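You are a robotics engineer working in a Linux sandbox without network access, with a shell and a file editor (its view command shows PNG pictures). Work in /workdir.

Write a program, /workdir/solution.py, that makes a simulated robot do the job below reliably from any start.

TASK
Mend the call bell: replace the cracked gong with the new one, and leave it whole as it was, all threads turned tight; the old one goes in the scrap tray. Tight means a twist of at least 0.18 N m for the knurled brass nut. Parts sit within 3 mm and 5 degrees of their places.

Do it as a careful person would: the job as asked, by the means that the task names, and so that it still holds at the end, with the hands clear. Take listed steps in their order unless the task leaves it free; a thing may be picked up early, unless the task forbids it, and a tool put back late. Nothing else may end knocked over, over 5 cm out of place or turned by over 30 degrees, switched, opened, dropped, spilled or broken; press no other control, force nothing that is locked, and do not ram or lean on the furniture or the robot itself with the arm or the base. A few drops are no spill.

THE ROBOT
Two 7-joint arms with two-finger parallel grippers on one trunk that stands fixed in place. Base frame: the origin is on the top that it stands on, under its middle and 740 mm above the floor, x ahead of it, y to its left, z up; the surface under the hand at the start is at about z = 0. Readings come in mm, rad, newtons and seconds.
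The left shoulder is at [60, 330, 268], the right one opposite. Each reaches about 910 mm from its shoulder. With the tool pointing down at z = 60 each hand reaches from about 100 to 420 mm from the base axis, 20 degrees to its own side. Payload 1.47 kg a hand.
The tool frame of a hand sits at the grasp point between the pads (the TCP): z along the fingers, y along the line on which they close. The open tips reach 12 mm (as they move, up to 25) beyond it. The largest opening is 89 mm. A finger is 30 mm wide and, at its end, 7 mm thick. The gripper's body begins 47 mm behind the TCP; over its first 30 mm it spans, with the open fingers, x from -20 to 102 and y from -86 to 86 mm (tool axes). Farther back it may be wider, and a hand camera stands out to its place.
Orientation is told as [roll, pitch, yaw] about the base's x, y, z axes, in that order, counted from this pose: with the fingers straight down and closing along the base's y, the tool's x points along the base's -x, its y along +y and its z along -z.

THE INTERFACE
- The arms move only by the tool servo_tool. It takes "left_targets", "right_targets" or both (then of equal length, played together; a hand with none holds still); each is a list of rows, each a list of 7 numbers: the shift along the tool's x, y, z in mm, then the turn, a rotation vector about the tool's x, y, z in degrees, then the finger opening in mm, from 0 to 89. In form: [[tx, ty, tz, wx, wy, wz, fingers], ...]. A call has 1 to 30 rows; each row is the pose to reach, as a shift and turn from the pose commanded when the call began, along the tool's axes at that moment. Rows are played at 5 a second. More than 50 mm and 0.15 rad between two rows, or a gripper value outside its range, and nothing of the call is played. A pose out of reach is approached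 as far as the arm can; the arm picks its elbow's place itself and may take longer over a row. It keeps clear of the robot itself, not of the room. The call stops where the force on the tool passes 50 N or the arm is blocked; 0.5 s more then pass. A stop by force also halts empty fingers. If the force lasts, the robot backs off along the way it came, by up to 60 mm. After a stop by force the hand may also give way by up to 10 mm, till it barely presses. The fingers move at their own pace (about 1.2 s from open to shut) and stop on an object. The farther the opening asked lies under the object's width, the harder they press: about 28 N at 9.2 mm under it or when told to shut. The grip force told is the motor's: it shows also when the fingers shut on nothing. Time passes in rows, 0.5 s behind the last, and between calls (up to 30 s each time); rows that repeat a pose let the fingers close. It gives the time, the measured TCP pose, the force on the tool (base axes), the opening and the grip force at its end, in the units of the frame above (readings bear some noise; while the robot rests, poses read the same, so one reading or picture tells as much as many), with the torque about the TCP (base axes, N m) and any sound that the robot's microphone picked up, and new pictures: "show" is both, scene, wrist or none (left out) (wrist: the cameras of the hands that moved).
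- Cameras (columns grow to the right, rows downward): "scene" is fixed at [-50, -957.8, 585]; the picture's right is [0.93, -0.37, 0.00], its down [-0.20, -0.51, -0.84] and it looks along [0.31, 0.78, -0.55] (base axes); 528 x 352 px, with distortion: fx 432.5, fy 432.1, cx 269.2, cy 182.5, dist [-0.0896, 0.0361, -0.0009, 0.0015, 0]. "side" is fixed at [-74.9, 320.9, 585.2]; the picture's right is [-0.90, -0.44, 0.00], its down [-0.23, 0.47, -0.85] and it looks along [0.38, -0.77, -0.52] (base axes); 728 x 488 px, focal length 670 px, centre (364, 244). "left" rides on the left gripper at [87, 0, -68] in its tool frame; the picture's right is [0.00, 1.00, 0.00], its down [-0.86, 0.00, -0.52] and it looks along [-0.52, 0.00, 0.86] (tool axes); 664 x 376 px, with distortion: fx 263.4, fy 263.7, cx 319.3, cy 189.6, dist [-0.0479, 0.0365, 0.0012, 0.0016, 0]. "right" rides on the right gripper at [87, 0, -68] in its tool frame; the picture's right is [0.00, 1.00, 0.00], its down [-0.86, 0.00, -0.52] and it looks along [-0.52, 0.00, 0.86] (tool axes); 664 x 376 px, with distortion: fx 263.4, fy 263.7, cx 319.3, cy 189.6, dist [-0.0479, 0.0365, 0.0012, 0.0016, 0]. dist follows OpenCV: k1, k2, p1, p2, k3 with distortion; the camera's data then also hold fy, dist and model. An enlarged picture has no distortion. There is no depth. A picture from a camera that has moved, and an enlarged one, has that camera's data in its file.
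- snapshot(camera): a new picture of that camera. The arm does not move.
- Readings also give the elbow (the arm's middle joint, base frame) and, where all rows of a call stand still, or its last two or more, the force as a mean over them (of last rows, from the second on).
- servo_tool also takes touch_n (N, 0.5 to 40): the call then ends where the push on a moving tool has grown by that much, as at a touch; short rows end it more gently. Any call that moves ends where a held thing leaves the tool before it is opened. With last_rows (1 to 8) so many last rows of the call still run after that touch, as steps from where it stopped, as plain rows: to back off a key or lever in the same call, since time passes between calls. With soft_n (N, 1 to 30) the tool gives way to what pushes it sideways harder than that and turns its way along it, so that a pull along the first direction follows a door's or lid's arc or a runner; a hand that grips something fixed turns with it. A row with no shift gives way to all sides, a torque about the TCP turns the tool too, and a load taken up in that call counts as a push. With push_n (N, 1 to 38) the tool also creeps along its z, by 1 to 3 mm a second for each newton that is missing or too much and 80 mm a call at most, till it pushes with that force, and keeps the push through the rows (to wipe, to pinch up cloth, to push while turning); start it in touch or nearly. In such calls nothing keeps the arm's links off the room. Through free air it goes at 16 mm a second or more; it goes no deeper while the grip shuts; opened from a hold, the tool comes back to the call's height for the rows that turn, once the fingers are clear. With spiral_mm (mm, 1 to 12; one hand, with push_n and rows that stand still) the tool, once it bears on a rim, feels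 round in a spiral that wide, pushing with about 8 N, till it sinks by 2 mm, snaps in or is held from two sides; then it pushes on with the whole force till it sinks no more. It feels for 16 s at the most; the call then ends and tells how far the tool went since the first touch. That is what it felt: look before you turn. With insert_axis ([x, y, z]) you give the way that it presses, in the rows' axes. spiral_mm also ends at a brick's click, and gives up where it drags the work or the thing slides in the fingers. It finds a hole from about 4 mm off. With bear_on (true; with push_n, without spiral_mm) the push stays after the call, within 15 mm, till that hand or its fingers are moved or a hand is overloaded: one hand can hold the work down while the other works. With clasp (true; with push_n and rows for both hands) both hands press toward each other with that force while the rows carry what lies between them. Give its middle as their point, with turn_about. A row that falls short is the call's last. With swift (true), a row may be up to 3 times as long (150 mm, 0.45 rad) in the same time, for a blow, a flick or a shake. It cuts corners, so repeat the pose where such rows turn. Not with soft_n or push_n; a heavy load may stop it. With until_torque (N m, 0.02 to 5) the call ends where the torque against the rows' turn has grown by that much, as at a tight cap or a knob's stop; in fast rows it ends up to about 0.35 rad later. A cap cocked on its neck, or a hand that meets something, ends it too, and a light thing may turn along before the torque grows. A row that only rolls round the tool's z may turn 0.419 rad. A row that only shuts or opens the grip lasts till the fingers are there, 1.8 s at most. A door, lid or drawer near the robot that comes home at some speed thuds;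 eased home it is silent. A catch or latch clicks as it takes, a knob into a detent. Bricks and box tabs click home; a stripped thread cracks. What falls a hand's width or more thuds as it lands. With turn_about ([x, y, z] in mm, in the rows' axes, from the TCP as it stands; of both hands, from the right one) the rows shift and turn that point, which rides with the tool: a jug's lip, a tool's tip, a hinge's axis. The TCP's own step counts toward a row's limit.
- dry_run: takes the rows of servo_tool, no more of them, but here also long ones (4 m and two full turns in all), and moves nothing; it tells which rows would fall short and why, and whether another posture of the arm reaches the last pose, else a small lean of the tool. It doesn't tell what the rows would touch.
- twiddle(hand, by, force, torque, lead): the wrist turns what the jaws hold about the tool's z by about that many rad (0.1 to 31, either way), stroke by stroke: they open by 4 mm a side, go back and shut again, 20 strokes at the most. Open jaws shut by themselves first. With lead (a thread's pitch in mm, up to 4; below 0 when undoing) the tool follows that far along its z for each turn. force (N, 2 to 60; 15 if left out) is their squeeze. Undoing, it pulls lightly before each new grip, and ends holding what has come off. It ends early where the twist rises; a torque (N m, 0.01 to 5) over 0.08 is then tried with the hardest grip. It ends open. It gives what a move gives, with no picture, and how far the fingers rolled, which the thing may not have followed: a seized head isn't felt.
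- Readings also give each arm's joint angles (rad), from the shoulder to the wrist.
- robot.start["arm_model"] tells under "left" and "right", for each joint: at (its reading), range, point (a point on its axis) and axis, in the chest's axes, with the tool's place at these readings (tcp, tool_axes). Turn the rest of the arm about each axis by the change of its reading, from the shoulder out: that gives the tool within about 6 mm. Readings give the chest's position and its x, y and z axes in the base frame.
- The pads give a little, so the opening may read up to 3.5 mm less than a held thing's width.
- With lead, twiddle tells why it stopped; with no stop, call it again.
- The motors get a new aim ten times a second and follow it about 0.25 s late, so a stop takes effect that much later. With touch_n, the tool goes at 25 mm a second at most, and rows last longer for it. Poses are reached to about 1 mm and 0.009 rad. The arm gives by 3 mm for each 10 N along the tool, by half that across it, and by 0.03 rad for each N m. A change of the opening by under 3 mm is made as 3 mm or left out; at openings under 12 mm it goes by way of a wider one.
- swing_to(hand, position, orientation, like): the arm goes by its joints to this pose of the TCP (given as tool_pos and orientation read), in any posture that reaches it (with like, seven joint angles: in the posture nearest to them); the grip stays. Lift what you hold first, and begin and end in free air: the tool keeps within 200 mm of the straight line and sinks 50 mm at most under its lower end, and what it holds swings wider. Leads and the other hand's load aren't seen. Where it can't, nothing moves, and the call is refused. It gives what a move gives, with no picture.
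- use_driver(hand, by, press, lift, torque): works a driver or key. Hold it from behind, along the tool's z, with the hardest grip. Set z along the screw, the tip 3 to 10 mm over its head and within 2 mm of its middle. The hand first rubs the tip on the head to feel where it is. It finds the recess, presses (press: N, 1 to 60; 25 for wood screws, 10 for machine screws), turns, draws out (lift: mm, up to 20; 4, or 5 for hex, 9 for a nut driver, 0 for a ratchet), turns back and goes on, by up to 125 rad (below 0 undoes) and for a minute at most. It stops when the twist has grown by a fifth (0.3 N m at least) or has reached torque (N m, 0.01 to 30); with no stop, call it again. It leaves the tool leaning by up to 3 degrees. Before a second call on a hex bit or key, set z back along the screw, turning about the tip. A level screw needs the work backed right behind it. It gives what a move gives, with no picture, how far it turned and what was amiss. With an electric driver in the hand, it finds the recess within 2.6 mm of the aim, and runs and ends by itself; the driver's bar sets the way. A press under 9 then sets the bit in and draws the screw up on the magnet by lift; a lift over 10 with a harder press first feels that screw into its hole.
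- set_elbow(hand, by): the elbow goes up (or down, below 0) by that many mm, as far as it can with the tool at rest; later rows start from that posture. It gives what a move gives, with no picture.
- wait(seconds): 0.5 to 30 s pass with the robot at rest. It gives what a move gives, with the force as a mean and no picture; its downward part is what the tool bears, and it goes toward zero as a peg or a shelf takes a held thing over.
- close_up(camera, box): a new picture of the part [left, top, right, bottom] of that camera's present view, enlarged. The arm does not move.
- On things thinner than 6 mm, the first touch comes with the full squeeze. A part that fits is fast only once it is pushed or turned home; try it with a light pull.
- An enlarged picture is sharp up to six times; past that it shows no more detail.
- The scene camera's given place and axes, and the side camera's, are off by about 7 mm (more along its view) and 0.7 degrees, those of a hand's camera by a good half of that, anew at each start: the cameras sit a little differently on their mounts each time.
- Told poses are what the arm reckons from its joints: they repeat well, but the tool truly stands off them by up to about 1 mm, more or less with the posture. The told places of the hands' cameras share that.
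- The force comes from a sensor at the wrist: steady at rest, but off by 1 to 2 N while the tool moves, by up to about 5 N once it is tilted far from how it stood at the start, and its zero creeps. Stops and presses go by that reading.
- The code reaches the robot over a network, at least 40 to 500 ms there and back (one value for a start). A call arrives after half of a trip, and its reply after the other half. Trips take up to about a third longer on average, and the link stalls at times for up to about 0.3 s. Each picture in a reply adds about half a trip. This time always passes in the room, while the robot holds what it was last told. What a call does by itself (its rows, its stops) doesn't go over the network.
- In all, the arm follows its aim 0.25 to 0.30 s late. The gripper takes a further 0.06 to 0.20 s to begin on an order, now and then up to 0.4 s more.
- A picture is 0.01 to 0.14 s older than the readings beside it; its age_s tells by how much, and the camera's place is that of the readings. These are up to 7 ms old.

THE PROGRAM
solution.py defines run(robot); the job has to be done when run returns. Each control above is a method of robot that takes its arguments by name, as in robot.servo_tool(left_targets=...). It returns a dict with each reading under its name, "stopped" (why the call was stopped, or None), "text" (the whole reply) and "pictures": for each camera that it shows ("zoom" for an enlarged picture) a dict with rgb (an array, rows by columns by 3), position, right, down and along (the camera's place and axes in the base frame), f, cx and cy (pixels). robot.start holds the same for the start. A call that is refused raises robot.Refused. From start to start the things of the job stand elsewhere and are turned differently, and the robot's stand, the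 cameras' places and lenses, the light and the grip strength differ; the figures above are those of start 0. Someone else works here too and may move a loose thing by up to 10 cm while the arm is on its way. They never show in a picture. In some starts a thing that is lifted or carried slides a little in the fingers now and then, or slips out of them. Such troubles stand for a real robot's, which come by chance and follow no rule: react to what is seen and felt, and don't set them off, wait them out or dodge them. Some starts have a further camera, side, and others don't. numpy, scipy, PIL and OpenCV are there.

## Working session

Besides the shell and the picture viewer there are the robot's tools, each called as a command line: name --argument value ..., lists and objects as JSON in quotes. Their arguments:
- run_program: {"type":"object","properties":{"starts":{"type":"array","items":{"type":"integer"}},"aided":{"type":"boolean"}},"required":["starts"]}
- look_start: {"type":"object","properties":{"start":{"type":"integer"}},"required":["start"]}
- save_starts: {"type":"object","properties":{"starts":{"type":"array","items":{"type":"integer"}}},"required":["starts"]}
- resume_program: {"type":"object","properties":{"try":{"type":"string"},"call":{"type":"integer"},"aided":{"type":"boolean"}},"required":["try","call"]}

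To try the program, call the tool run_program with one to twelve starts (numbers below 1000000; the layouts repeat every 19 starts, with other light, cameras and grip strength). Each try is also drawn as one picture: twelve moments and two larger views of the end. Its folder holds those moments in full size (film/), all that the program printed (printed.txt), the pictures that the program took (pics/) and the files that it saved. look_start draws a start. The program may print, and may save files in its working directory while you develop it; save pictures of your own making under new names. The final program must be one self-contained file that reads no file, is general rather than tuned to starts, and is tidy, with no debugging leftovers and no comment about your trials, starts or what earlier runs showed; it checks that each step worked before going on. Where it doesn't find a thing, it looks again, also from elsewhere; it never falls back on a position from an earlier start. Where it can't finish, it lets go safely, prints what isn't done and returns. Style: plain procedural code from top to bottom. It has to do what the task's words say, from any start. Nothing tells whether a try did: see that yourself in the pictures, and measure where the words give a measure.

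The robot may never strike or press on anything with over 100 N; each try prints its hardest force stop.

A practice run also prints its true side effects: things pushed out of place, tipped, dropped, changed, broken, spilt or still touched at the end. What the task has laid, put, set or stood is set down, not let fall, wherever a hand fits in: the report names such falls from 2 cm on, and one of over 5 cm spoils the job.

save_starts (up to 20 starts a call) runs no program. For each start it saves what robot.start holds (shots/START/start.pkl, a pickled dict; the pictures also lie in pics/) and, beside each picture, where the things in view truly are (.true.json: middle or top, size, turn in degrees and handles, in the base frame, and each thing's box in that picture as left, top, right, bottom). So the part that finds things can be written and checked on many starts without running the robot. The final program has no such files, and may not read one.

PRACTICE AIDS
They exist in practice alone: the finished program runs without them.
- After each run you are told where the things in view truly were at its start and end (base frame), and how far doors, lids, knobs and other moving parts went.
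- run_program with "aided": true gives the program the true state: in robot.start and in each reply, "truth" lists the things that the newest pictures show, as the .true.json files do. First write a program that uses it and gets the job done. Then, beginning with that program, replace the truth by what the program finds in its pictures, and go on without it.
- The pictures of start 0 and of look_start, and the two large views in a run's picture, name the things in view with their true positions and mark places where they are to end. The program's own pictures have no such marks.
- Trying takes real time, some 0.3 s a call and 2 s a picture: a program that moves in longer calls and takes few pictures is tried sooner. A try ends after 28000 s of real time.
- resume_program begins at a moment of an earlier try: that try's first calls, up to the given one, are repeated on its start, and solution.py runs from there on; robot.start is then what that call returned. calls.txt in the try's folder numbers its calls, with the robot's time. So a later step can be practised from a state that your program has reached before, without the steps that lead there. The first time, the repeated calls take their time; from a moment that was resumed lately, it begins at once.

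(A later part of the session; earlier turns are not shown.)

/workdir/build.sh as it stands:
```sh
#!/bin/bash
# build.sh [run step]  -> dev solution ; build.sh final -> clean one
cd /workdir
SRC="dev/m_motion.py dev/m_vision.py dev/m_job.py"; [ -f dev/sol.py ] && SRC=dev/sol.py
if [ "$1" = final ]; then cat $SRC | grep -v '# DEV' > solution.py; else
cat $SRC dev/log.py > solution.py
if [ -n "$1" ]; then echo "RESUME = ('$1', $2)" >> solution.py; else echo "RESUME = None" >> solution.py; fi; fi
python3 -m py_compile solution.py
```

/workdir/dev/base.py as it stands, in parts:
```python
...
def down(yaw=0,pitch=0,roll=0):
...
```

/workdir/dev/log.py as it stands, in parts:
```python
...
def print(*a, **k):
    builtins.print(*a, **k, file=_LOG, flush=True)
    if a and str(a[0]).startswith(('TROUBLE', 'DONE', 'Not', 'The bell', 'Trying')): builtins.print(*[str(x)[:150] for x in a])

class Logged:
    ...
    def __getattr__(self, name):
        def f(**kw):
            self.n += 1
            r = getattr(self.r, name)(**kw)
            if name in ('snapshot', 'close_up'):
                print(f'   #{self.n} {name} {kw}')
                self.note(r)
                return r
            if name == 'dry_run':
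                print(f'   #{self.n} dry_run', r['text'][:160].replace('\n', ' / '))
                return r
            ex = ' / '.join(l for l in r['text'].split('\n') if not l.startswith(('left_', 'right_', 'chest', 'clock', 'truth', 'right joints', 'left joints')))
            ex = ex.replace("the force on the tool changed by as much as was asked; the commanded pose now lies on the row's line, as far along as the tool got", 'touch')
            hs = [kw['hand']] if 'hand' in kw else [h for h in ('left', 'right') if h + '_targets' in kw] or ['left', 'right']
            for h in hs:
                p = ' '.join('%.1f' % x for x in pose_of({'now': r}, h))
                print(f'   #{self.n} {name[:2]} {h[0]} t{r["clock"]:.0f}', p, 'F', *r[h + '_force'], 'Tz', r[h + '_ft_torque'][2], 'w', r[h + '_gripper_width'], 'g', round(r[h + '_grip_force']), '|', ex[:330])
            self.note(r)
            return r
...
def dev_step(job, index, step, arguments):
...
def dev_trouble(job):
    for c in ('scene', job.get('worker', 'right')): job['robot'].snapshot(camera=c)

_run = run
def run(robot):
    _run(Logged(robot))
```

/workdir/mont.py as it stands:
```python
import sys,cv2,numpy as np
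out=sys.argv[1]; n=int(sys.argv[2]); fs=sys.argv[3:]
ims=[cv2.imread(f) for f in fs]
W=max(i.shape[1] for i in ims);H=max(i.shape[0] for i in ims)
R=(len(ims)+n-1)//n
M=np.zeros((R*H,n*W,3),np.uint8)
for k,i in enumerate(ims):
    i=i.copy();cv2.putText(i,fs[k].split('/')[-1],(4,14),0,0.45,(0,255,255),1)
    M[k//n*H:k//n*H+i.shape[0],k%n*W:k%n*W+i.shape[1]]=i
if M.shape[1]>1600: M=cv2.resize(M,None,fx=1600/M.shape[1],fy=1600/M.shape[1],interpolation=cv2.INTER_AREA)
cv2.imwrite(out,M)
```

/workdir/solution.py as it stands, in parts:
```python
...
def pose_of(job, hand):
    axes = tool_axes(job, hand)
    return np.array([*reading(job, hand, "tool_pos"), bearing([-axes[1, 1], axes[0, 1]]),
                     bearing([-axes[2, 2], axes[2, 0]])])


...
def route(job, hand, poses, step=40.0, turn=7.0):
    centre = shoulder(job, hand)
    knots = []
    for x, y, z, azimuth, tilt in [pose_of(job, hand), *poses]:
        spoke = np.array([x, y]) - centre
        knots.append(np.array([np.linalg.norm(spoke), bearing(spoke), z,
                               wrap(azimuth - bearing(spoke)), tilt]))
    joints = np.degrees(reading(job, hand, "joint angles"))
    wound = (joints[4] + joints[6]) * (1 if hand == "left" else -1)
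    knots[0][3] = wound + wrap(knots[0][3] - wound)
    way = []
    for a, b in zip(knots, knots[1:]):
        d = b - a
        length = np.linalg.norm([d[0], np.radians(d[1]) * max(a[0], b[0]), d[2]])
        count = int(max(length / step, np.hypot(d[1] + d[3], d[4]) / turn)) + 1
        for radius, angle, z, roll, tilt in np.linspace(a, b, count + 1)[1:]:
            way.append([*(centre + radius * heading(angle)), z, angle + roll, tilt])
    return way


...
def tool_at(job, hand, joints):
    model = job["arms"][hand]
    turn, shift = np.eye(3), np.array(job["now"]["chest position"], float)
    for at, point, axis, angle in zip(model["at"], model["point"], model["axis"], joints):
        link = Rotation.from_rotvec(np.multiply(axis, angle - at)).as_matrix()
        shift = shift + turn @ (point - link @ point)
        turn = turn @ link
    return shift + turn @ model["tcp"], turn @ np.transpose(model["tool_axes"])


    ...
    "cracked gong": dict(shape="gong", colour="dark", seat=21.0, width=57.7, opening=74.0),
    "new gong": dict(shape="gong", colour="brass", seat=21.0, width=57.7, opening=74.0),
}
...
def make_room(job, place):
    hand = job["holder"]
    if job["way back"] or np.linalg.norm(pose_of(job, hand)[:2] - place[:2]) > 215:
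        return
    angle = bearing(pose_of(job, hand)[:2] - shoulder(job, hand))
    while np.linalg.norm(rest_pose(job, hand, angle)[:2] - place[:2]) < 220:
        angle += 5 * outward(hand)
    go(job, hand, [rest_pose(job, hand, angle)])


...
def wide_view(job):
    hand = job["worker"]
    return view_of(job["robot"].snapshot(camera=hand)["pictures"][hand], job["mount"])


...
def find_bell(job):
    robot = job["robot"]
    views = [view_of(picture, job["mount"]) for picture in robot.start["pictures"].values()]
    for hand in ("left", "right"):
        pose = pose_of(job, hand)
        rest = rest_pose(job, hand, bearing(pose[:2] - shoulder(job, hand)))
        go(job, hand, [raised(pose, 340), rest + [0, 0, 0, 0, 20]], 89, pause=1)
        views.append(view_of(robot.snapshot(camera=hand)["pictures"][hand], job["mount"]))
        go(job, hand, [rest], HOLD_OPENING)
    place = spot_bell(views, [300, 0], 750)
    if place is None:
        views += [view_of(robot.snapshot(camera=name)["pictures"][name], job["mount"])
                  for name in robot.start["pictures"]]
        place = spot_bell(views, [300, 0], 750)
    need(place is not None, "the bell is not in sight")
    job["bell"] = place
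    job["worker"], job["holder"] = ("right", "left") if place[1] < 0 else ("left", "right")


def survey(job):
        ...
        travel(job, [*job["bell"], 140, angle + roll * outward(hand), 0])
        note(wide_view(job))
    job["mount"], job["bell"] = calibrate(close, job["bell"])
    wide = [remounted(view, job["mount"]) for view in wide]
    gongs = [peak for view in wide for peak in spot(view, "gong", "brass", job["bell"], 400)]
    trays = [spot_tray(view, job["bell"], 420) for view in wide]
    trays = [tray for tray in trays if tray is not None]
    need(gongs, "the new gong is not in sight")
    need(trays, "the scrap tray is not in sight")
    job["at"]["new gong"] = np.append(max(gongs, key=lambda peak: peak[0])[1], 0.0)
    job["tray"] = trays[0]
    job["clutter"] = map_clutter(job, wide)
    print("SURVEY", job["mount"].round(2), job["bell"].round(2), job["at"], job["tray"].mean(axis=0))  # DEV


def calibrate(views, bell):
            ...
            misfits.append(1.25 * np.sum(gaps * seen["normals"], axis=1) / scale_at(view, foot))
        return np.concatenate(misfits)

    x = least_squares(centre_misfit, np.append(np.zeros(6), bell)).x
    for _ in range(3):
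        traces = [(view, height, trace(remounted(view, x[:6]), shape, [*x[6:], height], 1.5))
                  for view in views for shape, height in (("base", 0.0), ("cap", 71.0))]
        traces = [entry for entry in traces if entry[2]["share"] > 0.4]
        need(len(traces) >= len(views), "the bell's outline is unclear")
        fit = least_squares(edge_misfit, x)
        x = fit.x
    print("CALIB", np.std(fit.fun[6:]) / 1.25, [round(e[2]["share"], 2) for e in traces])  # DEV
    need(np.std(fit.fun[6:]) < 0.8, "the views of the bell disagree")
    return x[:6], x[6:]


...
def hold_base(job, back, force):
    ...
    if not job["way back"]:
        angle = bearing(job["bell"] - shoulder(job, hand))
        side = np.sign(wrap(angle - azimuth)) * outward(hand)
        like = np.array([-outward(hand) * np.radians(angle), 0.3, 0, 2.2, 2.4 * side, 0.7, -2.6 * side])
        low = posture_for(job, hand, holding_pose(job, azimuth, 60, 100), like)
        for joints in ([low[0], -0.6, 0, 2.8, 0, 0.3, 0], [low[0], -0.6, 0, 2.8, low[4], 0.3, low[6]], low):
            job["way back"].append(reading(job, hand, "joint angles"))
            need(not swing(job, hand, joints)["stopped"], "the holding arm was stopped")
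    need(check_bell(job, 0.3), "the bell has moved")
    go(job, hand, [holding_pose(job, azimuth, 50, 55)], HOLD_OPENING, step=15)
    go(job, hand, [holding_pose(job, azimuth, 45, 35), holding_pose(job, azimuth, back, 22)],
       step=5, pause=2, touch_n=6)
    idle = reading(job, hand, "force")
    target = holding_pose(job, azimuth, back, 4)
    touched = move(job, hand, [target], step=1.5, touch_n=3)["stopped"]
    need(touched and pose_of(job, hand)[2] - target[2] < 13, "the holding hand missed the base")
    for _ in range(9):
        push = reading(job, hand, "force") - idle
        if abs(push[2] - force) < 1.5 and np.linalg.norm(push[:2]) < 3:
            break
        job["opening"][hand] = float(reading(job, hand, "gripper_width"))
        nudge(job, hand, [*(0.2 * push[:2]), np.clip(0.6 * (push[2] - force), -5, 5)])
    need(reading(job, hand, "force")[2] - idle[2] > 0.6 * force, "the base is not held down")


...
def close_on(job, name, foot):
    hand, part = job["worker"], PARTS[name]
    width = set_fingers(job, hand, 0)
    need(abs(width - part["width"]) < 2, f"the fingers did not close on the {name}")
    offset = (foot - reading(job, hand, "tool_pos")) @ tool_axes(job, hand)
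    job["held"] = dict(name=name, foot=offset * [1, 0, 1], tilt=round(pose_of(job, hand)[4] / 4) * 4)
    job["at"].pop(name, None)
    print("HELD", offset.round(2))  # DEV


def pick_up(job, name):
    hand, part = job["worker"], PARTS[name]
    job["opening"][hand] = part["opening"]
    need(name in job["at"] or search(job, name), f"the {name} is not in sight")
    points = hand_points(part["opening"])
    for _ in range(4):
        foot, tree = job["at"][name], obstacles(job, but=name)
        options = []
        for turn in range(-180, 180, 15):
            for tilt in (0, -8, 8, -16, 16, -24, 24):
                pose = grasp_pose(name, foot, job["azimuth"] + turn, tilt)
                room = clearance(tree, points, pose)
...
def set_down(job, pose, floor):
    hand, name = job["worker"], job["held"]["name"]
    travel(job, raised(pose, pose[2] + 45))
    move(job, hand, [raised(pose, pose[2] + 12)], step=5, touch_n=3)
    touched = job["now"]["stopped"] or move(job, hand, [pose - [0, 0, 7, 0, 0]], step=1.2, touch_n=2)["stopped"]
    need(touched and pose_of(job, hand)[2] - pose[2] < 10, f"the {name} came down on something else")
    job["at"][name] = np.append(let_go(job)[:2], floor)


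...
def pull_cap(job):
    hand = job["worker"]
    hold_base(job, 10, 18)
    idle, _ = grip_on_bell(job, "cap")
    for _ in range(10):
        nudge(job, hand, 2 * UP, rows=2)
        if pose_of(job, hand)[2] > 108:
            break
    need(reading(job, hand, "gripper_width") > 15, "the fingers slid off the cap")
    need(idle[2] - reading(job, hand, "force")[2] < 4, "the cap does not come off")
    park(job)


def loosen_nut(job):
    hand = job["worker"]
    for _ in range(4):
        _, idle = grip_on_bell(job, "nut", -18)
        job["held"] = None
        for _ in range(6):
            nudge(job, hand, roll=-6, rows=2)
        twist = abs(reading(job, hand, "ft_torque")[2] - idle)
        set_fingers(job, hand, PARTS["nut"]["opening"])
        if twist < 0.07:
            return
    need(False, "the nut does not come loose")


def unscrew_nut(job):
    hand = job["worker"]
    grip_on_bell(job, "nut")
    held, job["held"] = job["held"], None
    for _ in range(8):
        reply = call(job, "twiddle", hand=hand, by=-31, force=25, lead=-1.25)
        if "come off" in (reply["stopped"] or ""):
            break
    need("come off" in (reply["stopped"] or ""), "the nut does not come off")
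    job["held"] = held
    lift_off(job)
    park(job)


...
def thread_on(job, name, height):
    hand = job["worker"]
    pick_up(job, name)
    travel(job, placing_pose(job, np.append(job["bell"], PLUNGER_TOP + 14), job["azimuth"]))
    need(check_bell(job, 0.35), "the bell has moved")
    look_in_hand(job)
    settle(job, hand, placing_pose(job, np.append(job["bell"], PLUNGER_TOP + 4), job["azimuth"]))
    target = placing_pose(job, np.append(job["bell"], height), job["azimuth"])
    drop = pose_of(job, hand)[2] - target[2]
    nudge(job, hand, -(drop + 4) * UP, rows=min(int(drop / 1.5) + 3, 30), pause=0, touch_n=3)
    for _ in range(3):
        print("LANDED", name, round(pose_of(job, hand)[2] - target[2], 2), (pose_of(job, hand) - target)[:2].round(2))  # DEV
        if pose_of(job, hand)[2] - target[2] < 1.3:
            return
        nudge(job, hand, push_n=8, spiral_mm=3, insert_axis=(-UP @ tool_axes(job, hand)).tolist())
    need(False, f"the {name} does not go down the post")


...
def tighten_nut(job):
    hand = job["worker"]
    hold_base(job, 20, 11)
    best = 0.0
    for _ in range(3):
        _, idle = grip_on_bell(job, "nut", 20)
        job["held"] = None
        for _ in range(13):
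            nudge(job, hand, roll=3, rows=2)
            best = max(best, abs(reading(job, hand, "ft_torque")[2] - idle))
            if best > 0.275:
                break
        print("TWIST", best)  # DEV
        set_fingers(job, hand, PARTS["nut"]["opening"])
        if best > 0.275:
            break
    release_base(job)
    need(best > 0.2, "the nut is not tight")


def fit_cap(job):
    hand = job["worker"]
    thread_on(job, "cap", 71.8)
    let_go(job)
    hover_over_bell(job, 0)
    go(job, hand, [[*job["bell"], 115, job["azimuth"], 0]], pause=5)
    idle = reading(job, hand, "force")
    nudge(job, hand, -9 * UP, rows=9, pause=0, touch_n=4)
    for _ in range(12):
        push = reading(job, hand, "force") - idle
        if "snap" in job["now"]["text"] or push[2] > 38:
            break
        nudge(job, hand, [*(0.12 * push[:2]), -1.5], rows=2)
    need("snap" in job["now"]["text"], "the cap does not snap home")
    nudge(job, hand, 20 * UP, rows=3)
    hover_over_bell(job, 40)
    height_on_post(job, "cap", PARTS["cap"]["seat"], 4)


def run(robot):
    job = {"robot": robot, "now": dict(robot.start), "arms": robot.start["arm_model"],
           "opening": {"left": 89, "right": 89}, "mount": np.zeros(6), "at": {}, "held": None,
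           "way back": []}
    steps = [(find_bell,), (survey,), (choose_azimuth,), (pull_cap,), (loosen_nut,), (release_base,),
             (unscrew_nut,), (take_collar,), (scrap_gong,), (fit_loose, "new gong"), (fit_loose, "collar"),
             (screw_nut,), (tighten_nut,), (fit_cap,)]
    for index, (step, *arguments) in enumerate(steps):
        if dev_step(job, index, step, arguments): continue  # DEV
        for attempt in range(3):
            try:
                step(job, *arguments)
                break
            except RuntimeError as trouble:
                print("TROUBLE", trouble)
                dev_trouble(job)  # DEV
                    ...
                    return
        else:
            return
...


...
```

```bash
cd /workdir && cat > lg.sh <<'E'
#!/bin/bash
# lg.sh run from to
grep -v "close_up\|snapshot\|  skew" runs/$1/log.txt | awk -v a=$2 -v b=${3:-9999} '/^   #/{n=substr($1,2)+0} n>=a&&n<=b' | cut -c1-${4:-260}
E
chmod +x lg.sh; grep "skew" runs/027_start46/log.txt | tail -1;  ./lg.sh 027_start46 70 78 420; echo; grep "skew" runs/027_start52/log.txt | tail -1; ./lg.sh 027_start52 70 78 420; python3 mont.py pics/m.png 2 $(ls runs/027_start46/pics/*_scene.png | tail -1) $(ls runs/027_start52/pics/*_scene.png | tail -1); ls runs/027_start46/film
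```

```text
   skew 18 0.9;   skew 21 1.1;   skew 24 0.4;   skew 27 1.1;   skew 30 1.6;   skew 33 1.5;   skew 36 2.2;   skew 39 3.0;   skew 42 4.2;   skew 45 3.3;   skew 48 3.4;   skew 51 4.2;   skew 54 4.8;   skew -18 0.6;   skew -21 0.5;   skew -24 0.9;   skew -27 0.9;   skew -30 1.6;   skew -33 0.9;AZ 112.3988035333482 70.3988035333482
   #70 se l t141 219.8 120.6 83.9 106.3 -0.3 F -0.3 -0.4 0.0 Tz -0.04 w 25.2 g 28 | 
      TRUE nut [220, 120, 61] y-79 t0
   #71 se l t142 219.8 120.6 83.9 112.3 -0.3 F 0.0 0.0 0.4 Tz -0.01 w 25.2 g 28 | 
      TRUE nut [220, 120, 61] y-72 t0
   #72 se l t144 219.7 120.6 84.0 118.4 -0.3 F -0.1 -0.3 0.0 Tz -0.01 w 25.2 g 27 | 
      TRUE red collar [220, 120, 52] y-90 t0; nut [220, 120, 61] y-66 t0
   #73 se l t146 219.7 120.5 84.0 124.3 -0.3 F -0.1 -0.1 0.0 Tz -0.01 w 25.2 g 28 | 
      TRUE nut [220, 120, 61] y-60 t0
   #74 se l t148 219.7 120.5 84.0 130.3 -0.3 F 0.0 -0.4 0.3 Tz 0.0 w 25.2 g 28 | 
      TRUE nut [220, 120, 61] y-54 t0
   #75 se l t149 219.7 120.5 84.0 130.3 -0.3 F 0.1 -0.4 -0.2 Tz 0.0 w 42.5 g 0 | 
STEP 5 release_base after call 75
   #76 se l t155 233.7 123.4 100.7 -15.8 -3.8 F 4.1 -0.2 -2.1 Tz 0.28 w 41.9 g 0 | stops so far: 1, the hardest at 57 N / stopped in row 24 (left hand): the force on the tool passed its limit at 57 N (the readings are from after the stop) (hand on the other arm); the commanded pose is now the measured one
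      TRUE red collar [200, 120, 52] y-87 t0; nut [201, 120, 61] y-49 t0; cracked gong [200, 120, 34] y-88 t0; base [201, 120, 40] y-85 t0; scrap tray [145, -52, 15] y-111 t0
TROUBLE the left hand was stopped: stopped in row 24 (left hand): the force on the tool passed its limit at 57 N (the readings are from after the stop) (hand on the other arm); the commanded pose is now the measured one
      TRUE cracked gong [200, 120, 34] y-87 t0

   skew 18 0.7;   skew 21 0.5;   skew 24 1.2;   skew 27 1.3;   skew 30 0.8;   skew 33 1.6;   skew 36 0.5;   skew 39 1.0;   skew 42 3.1;   skew 45 3.3;   skew 48 3.5;   skew 51 3.8;   skew 54 4.1;   skew -18 1.3;   skew -21 1.3;   skew -24 1.2;   skew -27 1.3;   skew -30 2.2;   skew -33 1.7;AZ 112.31828284441157 70.31828284441157
   #70 se l t118 219.9 121.6 83.9 106.4 0.0 F 0.0 -0.4 -0.3 Tz 0.0 w 25.2 g 27 | 
      TRUE nut [220, 121, 61] y-77 t0
   #71 se l t120 219.8 121.6 83.9 112.6 0.0 F -0.2 -0.4 0.3 Tz -0.01 w 25.2 g 28 | 
      TRUE nut [220, 121, 61] y-71 t0
   #72 se l t121 219.8 121.5 83.9 118.6 0.1 F -3.9 -1.0 0.5 Tz -0.03 w 25.2 g 28 | 
      TRUE red collar [220, 121, 52] y-89 t0; nut [220, 121, 61] y-65 t0
   #73 se l t123 219.7 121.4 84.0 124.7 0.2 F -3.8 -1.1 0.6 Tz -0.03 w 25.2 g 28 | 
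      TRUE nut [220, 121, 61] y-58 t0
   #74 se l t124 219.6 121.3 84.0 130.6 0.2 F -3.0 -0.7 0.5 Tz -0.02 w 25.2 g 27 | 
      TRUE nut [220, 121, 61] y-52 t0
   #75 se l t126 220.5 121.5 84.0 130.6 -0.0 F 0.2 -0.3 -0.3 Tz 0.0 w 42.0 g 0 | 
STEP 5 release_base after call 75
   #76 se l t131 232.9 126.5 99.5 -12.5 -4.0 F 0.1 0.0 0.1 Tz 0.0 w 42.0 g 0 | stops so far: 1, the hardest at 56 N / stopped in row 23 (left hand): the force on the tool passed its limit at 56 N (the readings are from after the stop) (hand on the other arm); the commanded pose is now the measured one
      TRUE red collar [202, 121, 52] y-87 t0; nut [203, 121, 61] y-48 t0; cracked gong [202, 121, 34] y-87 t0; base [203, 121, 40] y-85 t0; scrap tray [152, -48, 15] y-120 t0
TROUBLE the left hand was stopped: stopped in row 23 (left hand): the force on the tool passed its limit at 56 N (the readings are from after the stop) (hand on the other arm); the commanded pose is now the measured one
00_0s.png
01_13s.png
02_26s.png
03_40s.png
04_53s.png
05_69s.png
06_89s.png
07_102s.png
08_115s.png
09_131s.png
10_147s.png
11_156s.png
```

View /workdir/runs/027_start46/film.png

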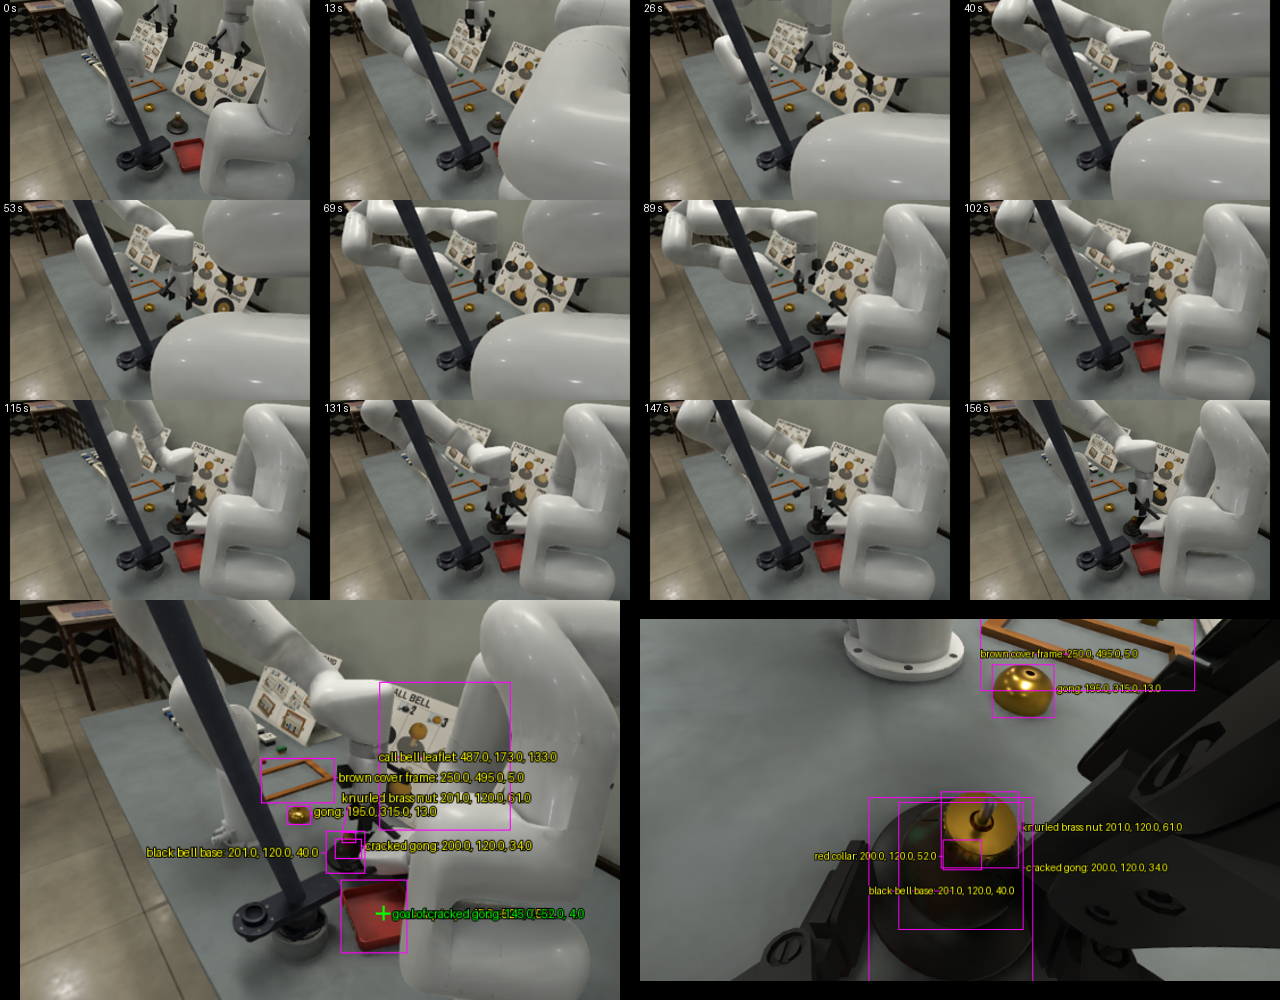

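```bash
cd /workdir && ./lg.sh 027_start48 86 93 300; echo; ./lg.sh 027_start56 92 200 300; echo;  ./lg.sh 027_start49 90 200 300; echo; grep "skew" runs/027_start43/log.txt | tail -1; ./lg.sh 027_start43 26 200 300; python3 mont.py pics/m.png 3 $(ls runs/027_start56/pics/*.png | tail -5 | grep -v scene | head -3) $(ls runs/027_start49/pics/*.png | tail -3)
```

```text
   #86 se l t146 311.3 141.8 83.7 91.7 -0.4 F -1.1 -1.4 0.5 Tz -0.01 w 26.0 g 27 | 
HELD [ 0.47  0.56 27.7 ]
   #87 tw l t208 311.4 142.0 85.9 162.2 -0.6 F -0.7 -0.1 0.0 Tz 0.0 w 38.7 g 0 | fingers rolled: -13.788 / strokes: 5
      TRUE nut [311, 142, 64] y-36 t0
   #88 tw l t284 311.0 142.8 88.8 162.2 0.0 F -0.8 -0.6 -0.3 Tz -0.01 w 38.7 g 0 | fingers rolled: -15.708 / strokes: 6
      TRUE red collar [311, 143, 52] y-134 t0; nut [311, 143, 67] y144 t0; cracked gong [311, 143, 34] y-134 t0; base [311, 143, 40] y-134 t0
   #89 tw l t330 311.2 143.0 95.4 162.4 0.5 F -0.4 -0.5 -0.9 Tz -0.01 w 26.0 g 28 | fingers rolled: -9.425 / strokes: 4 / stopped: it has come off its thread and is still held
      TRUE nut [311, 143, 74] y-37 t1
   #90 se l t331 311.6 142.7 112.8 162.4 0.5 F -0.5 -0.6 -0.9 Tz -0.02 w 26.0 g 28 | 
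      TRUE nut [311, 143, 91] y-37 t1
INHAND nut [-2.36  0.35 -0.02] 0.94 0.1
   #92 dry_run left hand would fall short: row 13, 14 (row 13: the arm would meet the robot's body; short by 1.0 mm and 6.056 rad; another posture of the arm reaches the last 
   #93 dry_run left hand would fall short: row 13, 14 (row 13: the arm would meet the robot's body; short by 1.0 mm and 6.056 rad; another posture of the arm reaches the last 

   #92 se r t333 319.0 -281.2 113.7 -144.6 0.5 F 0.3 -0.6 -0.4 Tz 0.01 w 24.7 g 28 | 
      TRUE nut [319, -281, 91] y71 t1
INHAND nut [-2.43 -0.2  -0.02] 0.93 -0.17
   #94 dry_run every row is in reach
CHOSE 15.0 [ 270.7 -366.4   27.7  -93.9    0. ]
   #95 se r t341 319.1 -281.0 123.1 7.8 0.4 F 0.3 -0.2 -0.3 Tz 0.02 w 24.7 g 28 | 
      TRUE nut [319, -281, 101] y-136 t1
   #96 se r t347 271.0 -366.9 129.4 -93.9 -0.1 F -0.1 -0.1 0.0 Tz 0.01 w 24.7 g 28 | 
      TRUE nut [271, -366, 107] y122 t1
   #97 se r t349 270.3 -366.6 73.0 -93.9 -0.1 F 0.1 -0.2 -0.2 Tz 0.02 w 24.7 g 28 | 
      TRUE nut [270, -366, 51] y122 t1
   #98 se r t351 271.0 -366.7 39.7 -93.9 0.3 F 0.4 -0.1 -0.1 Tz 0.03 w 24.7 g 28 | 
      TRUE nut [271, -366, 17] y122 t1
   #99 se r t354 270.7 -366.6 27.2 -93.5 -0.1 F 0.4 -0.1 -0.1 Tz 0.03 w 24.7 g 28 | stopped in row 12 (right hand): touch
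      TRUE nut [271, -366, 5] y122 t0
   #100 se r t356 270.7 -366.6 27.1 -93.5 -0.1 F 0.5 -0.2 0.3 Tz 0.02 w 38.8 g 0 | 
   #101 se r t358 270.5 -366.2 130.5 -93.4 -0.1 F 0.1 -0.2 0.1 Tz 0.02 w 38.8 g 0 | 
SEEN nut 0.3 [ 229.54 -313.6     0.  ] 0.24 -0.06
TROUBLE the nut is not where it was set

   #90 se r t147 318.7 -280.1 83.8 -93.6 0.0 F -0.1 0.0 -0.1 Tz -0.01 w 42.0 g 0 | 
   #91 se r t149 319.5 -280.2 83.8 -93.6 0.1 F 1.0 -2.6 -0.1 Tz 0.01 w 25.2 g 28 | 
      TRUE red collar [319, -280, 52] y-90 t0; nut [319, -280, 61] y-55 t0; cracked gong [319, -280, 34] y-90 t0; base [319, -280, 40] y-90 t0
HELD [ 0.11  0.28 27.8 ]
   #92 tw r t217 318.7 -279.4 87.3 -143.2 0.5 F -0.3 -0.2 -0.5 Tz 0.0 w 38.0 g 0 | fingers rolled: -17.977 / strokes: 6
      TRUE nut [319, -280, 65] y-107 t0
   #93 tw r t279 319.3 -279.0 90.1 -143.1 0.3 F -0.3 0.1 -0.9 Tz -0.01 w 38.0 g 0 | fingers rolled: -12.566 / strokes: 5
      TRUE nut [319, -280, 67] y-107 t0
   #94 tw r t325 318.7 -280.6 96.7 -142.7 -0.4 F 0.0 0.3 -1.2 Tz -0.01 w 24.8 g 28 | fingers rolled: -9.425 / strokes: 4 / stopped: it has come off its thread and is still held
      TRUE red collar [319, -281, 52] y-89 t0; nut [319, -281, 74] y73 t2; cracked gong [319, -281, 34] y-89 t0; base [319, -281, 40] y-89 t0
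   #95 se r t326 318.5 -280.6 113.0 -142.7 -0.5 F -0.2 -0.1 -1.3 Tz 0.0 w 24.8 g 28 | 
      TRUE nut [319, -281, 90] y73 t2
INHAND nut [-0.17  0.14 -0.  ] 0.88 -0.17
   #97 dry_run every row is in reach
CHOSE 18.0 [ 353.4 -374.1   27.8  -94.     0. ]
   #98 se r t334 318.6 -281.1 122.6 18.6 -0.6 F -0.3 0.0 -0.6 Tz -0.01 w 0.0 g 22 | stopped in row 29 (right hand): the held thing left the tool; the commanded pose is now the measured one
      TRUE red collar [319, -280, 52] y-92 t0; nut [368, -389, 11] y70 t23
TROUBLE the right hand was stopped: stopped in row 29 (right hand): the held thing left the tool; the commanded pose is now the measured one
      TRUE nut [373, -390, 11] y66 t23
      TRUE nut [373, -389, 7] y66 t4

   skew 18 1.0;   skew 21 0.4;   skew 24 1.1;   skew 27 0.8;   skew 30 0.1;   skew 33 0.7;   skew 36 1.3;   skew 39 0.7;   skew 42 1.2;   skew 45 1.7;   skew 48 3.6;   skew 51 7.2;   skew 54 7.3;   skew -18 13.8;   skew -21 13.6;   skew -24 14.3;   skew -27 15.5;   skew -30 16.5;   skew -33 18.3;AZ -55.56478087365036 -73.56478087365036
   #26 se r t52 269.6 -380.5 130.7 -55.4 -0.1 F 0.2 0.3 0.2 Tz 0.01 w 40.0 g 0 | 
BELL [ 269.44 -379.99    0.  ] 0.86 -0.1
   #28 se r t54 303.0 -429.5 199.7 -55.8 -0.1 F 0.2 0.0 0.0 Tz -0.01 w 80.0 g 0 | 
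   #29 sw l t56 134.6 -72.3 248.0 -79.6 36.8 F -0.7 1.7 -0.5 Tz 0.03 w 66.0 g 0 | 
   #30 sw l t60 134.5 -72.2 248.4 -63.3 66.8 F -1.1 3.4 -0.6 Tz -0.05 w 66.0 g 0 | 
```

View /workdir/pics/m.png

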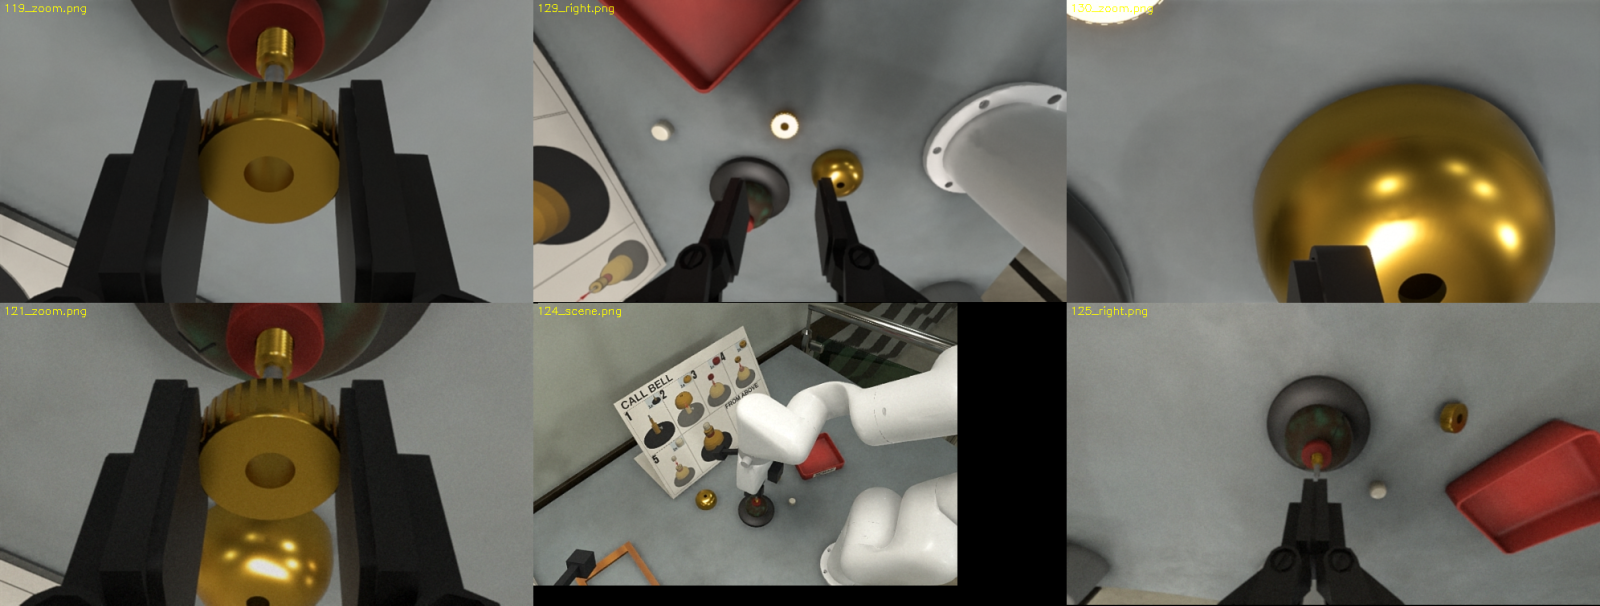

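```bash
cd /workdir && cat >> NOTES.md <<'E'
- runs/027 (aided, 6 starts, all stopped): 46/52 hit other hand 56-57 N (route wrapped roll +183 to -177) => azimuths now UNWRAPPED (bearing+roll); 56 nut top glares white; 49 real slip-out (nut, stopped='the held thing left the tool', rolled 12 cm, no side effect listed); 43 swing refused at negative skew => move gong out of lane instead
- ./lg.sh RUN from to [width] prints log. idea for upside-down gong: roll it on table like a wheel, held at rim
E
cp dev/m_job.py dev/old_job1.py
cat > dev/m_motion.py <<'E'
"""Mend the call bell: exchange its cracked gong for the new one.

The arm on the bell's side (the worker) handles the parts. The other arm (the holder) presses
the base on the table while the cap is pulled and while the nut is loosened or tightened.

Lengths are in mm and angles in degrees. A pose is (x, y, z, azimuth, tilt): the azimuth is the
side on which the hand's camera stands, counted on as the wrist winds, and the tilt swings the
fingers from straight down toward that side. A part's pose is that of the middle of its
underside (its foot), with the azimuth and tilt of a hand that would stand square over it.
"""
import heapq

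import cv2
import numpy as np
from scipy import ndimage
from scipy.optimize import least_squares
from scipy.spatial import cKDTree
from scipy.spatial.transform import Rotation

# Outlines of the round parts, as (radius, height over the foot).
SHAPES = {
    "base": [(47.8, 6.0), (47.8, 9.0)],
    "gong": [(28.8, 0.0), (28.8, 8.4), (28.4, 12.0), (27.3, 15.5), (25.6, 18.7), (23.2, 21.5),
             (20.4, 23.6), (17.2, 25.1), (12.0, 26.0)],
    "collar": [(10.7, 0.0), (10.7, 9.0)],
    "nut": [(12.7, 0.0), (12.7, 10.0)],
    "cap": [(9.05, 0.0), (9.05, 10.3), (7.5, 12.5)],
    "gong bore": [(4.2, 26.0)],
    "collar bore": [(4.2, 9.0)],
    "nut bore": [(4.2, 10.0)],
    "cap bore": [(2.1, 0.0)],
    "post": [(38.0, 11.0), (26.0, 16.0), (14.0, 19.0), (7.0, 28.0), (7.0, 36.0), (7.0, 44.0),
             (4.0, 52.0), (4.0, 59.0), (4.0, 66.0), (2.0, 73.0), (2.0, 79.0)],
}
# seat: height of the foot in the whole bell; width: what the fingers read when they hold it.
PARTS = {
    "cap": dict(shape="cap", colour="cream", seat=70.8, width=18.0, height=12.5),
    "nut": dict(shape="nut", colour="brass", seat=56.0, width=25.3, height=10.0),
    "collar": dict(shape="collar", colour="red", seat=47.0, width=21.3, height=9.0),
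    "cracked gong": dict(shape="gong", colour="dark", seat=21.0, width=57.7, height=26.0),
    "new gong": dict(shape="gong", colour="brass", seat=21.0, width=57.7, height=26.0),
}
REVERSIBLE = ("collar", "nut")
PLUNGER_TOP = 79.0
THREAD_START = 63.3
THREAD_PITCH = 1.25
TRAY_FLOOR = 4.0
FINGER_PLAY = 16.0
TRAVEL_Z = 130.0
CARRY_Z = 66.0
ROLL_LIMIT = 150
HOLD_TILT, HOLD_OPENING = 67.0, 66.0
TWIST_AIM, TWIST_LEAST = 0.275, 0.21

UP = np.array([0.0, 0.0, 1.0])
NORMALS = np.array([(np.cos(a), np.sin(a)) for a in np.radians(np.arange(0, 360, 5))])


# ---------------------------------------------------------------- geometry and readings

def need(condition, trouble):
    if not condition:
        raise RuntimeError(trouble)


def wrap(degrees):
    return (degrees + 180.0) % 360.0 - 180.0


def heading(degrees):
    return np.array([np.cos(np.radians(degrees)), np.sin(np.radians(degrees))])


def bearing(vector):
    return np.degrees(np.arctan2(vector[1], vector[0]))


def apart(a, b):
    """Distance between two places, seen from above."""
    return np.hypot(a[0] - b[0], a[1] - b[1])


def raised(pose, height):
    return np.array([pose[0], pose[1], max(pose[2], height), pose[3], pose[4]])


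def attitude(azimuth, tilt):
    """The tool's axes, as columns."""
    out = np.append(heading(azimuth), 0.0)
    cos, sin = heading(tilt)
    x, z = out * cos + UP * sin, out * sin - UP * cos
    return np.column_stack([x, np.cross(z, x), z])


def solid(shape, pose, spacing=8.0):
    """Points on the rings of a round part."""
    ring = heading(np.arange(0, 360, spacing)).T
    points = np.vstack([np.column_stack([radius * ring, np.full(len(ring), -height)])
                        for radius, height in SHAPES[shape]])
    return pose[:3] + points @ attitude(*pose[3:]).T


def on_axis(pose, height):
    """The point on a part's axis at that height over its foot."""
    return pose[:3] - height * attitude(*pose[3:])[:, 2]


def upright(place, height):
    return np.array([place[0], place[1], height, 0.0, 0.0])


def tip_length(opening):
    """How far the finger tips reach beyond the TCP."""
    return np.interp(opening, [0, 18, 24, 40, 56, 62, 75, 89],
                     [24.8, 25.7, 25.7, 24.9, 22.5, 21.0, 17.8, 12.8])


def outward(hand):
    return 1 if hand == "left" else -1


def shoulder(job, hand):
    return np.array(job["arms"][hand]["point"][0][:2], float)


def arm_bearing(job, hand, place):
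    return bearing(place[:2] - shoulder(job, hand))


def reading(job, hand, name):
    return np.array(job["now"][f"{hand}_{name}"], float)


def tool_axes(job, hand):
    turn = Rotation.from_euler("xyz", reading(job, hand, "orientation"))
    return turn.as_matrix() @ np.diag([-1.0, 1.0, -1.0])


def pose_of(job, hand):
    place, axes = reading(job, hand, "tool_pos"), tool_axes(job, hand)
    joints = np.degrees(reading(job, hand, "joint angles"))
    wound = arm_bearing(job, hand, place) + (joints[4] + joints[6]) * outward(hand)
    azimuth = wound + wrap(bearing([-axes[1, 1], axes[0, 1]]) - wound)
    return np.array([*place, azimuth, bearing([-axes[2, 2], axes[2, 0]])])


# ---------------------------------------------------------------- moving the arms

def call(job, control, **arguments):
    """Use a control, keep its readings and notice when the held part is gone."""
    reply = getattr(job["robot"], control)(**arguments)
    job["now"].update(reply)
    job["snapped"] |= "snap" in reply["text"]
    held = job["held"]
    if held and ("left the tool" in (reply["stopped"] or "")
                 or reading(job, job["worker"], "gripper_width") < 3):
        job["held"] = None
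        job["last seen"][held["name"]] = reading(job, job["worker"], "tool_pos")
        need(False, f"the {held['name']} slipped out of the fingers")
    return reply


def route(job, hand, poses, step=40.0, turn=7.0):
    """Closely spaced poses that lead through the given ones, in arcs round the shoulder."""
    centre = shoulder(job, hand)
    knots = [np.array([apart(pose, centre), arm_bearing(job, hand, pose), *pose[2:]])
             for pose in [pose_of(job, hand), *poses]]
    way = []
    for a, b in zip(knots, knots[1:]):
        d = b - a
        length = np.linalg.norm([d[0], np.radians(d[1]) * max(a[0], b[0]), d[2]])
        count = int(max(length / step, np.hypot(d[3], d[4]) / turn)) + 1
        way += [np.array([*(centre + radius * heading(angle)), *rest])
                for radius, angle, *rest in np.linspace(a, b, count + 1)[1:]]
    return way


def rows_for(job, hand, way):
    place, axes = reading(job, hand, "tool_pos"), tool_axes(job, hand)
    rows, turn = [], np.zeros(3)
    for pose in way:
        short = Rotation.from_matrix(axes.T @ attitude(*pose[3:])).as_rotvec(degrees=True)
        past_half = np.linalg.norm(short - turn) > 180
        turn = short * (1 - 360 / np.linalg.norm(short)) if past_half else short
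        rows.append([float(v) for v in (*((pose[:3] - place) @ axes), *turn, job["opening"][hand])])
    return {hand + "_targets": rows}


def in_reach(job, hand, poses):
    way = route(job, hand, poses, step=150.0, turn=30.0)
    return "every row is in reach" in job["robot"].dry_run(**rows_for(job, hand, way))["text"]


def move(job, hand, poses, opening=None, step=40.0, pause=0, **options):
    """Go through the poses; return why the move was stopped, if it was."""
    if opening is not None:
        job["opening"][hand] = opening
    way = route(job, hand, poses, step)
    way += way[-1:] * pause
    for first in range(0, len(way), 30):
        reply = call(job, "servo_tool", **rows_for(job, hand, way[first:first + 30]), **options)
        if reply["stopped"]:
            return reply["stopped"]
    return None


def go(job, hand, poses, opening=None, **options):
    """A move that has to arrive."""
    need(not move(job, hand, poses, opening, **options), f"the {hand} hand met something")
    need(np.linalg.norm(reading(job, hand, "tool_pos") - poses[-1][:3]) < 6,
         f"the {hand} hand fell short of its aim")


def settle(job, hand, pose):
    for _ in range(3):
        place = reading(job, hand, "tool_pos")
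        if apart(place, pose) < 0.6 and abs(place[2] - pose[2]) < 1:
            return
        go(job, hand, [pose], step=5, pause=1, touch_n=6)


def nudge(job, hand, shift=(0, 0, 0), roll=0.0, rows=1, pause=2, **options):
    """Shift (base axes) and roll the commanded pose; return why that was stopped, if it was."""
    last = np.array([*(shift @ tool_axes(job, hand)), 0, 0, roll])
    shares = [(row + 1) / rows for row in range(rows)] + [1.0] * pause
    targets = [[*(share * last).tolist(), float(job["opening"][hand])] for share in shares]
    return call(job, "servo_tool", **{hand + "_targets": targets}, **options)["stopped"]


def feel_to(job, hand, height, step, force):
    """Go straight up or down to that height; return whether a touch ended the move."""
    rise = height - reading(job, hand, "tool_pos")[2]
    rows = min(int(abs(rise) / step) + 1, 29)
    return bool(nudge(job, hand, rise * UP, rows=rows, pause=1, touch_n=force))


def set_fingers(job, hand, opening):
    job["opening"][hand] = min(float(opening), 89.0)
    nudge(job, hand, pause=1)
    return float(reading(job, hand, "gripper_width"))


def tool_at(job, hand, joints):
    """The TCP and the tool's axes at these joint angles."""
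    model = job["arms"][hand]
    turn, shift = np.eye(3), np.array(job["now"]["chest position"], float)
    for at, point, axis, angle in zip(model["at"], model["point"], model["axis"], joints):
        link = Rotation.from_rotvec(np.multiply(axis, angle - at)).as_matrix()
        shift = shift + turn @ (point - link @ point)
        turn = turn @ link
    return shift + turn @ model["tcp"], turn @ np.transpose(model["tool_axes"])


def posture_for(job, hand, pose, like):
    """Joint angles near the given ones that reach the pose."""
    axes = attitude(*pose[3:])

    def misfit(joints):
        place, found = tool_at(job, hand, joints)
        twist = Rotation.from_matrix(axes.T @ found).as_rotvec()
        return np.concatenate([place - pose[:3], 300 * twist,
                               (joints - like) * [0.3, 0.3, 3, 0.3, 1, 0.3, 1]])

    low, high = np.transpose(job["arms"][hand]["range"])
    return least_squares(misfit, like, bounds=(low + 0.05, high - 0.05)).x


def swing(job, hand, joints):
    place, axes = tool_at(job, hand, joints)
    angles = Rotation.from_matrix(axes @ np.diag([-1.0, 1.0, -1.0])).as_euler("xyz")
    reply = call(job, "swing_to", hand=hand, position=place.tolist(), orientation=angles.tolist(),
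                 like=[float(angle) for angle in joints])
    need(not reply["stopped"], f"the {hand} arm met something")


def rest_pose(job, hand, angle):
    return np.array([*(shoulder(job, hand) + 235 * heading(angle)), 340, angle, 0])


def make_room(job, place):
    """Turn the resting holder outward till the worker can get to that place."""
    hand = job["holder"]
    if job["way back"] or apart(pose_of(job, hand), place) > 215:
        return
    angle = arm_bearing(job, hand, pose_of(job, hand))
    while apart(rest_pose(job, hand, angle), place) < 220:
        angle += 5 * outward(hand)
    go(job, hand, [rest_pose(job, hand, angle)])


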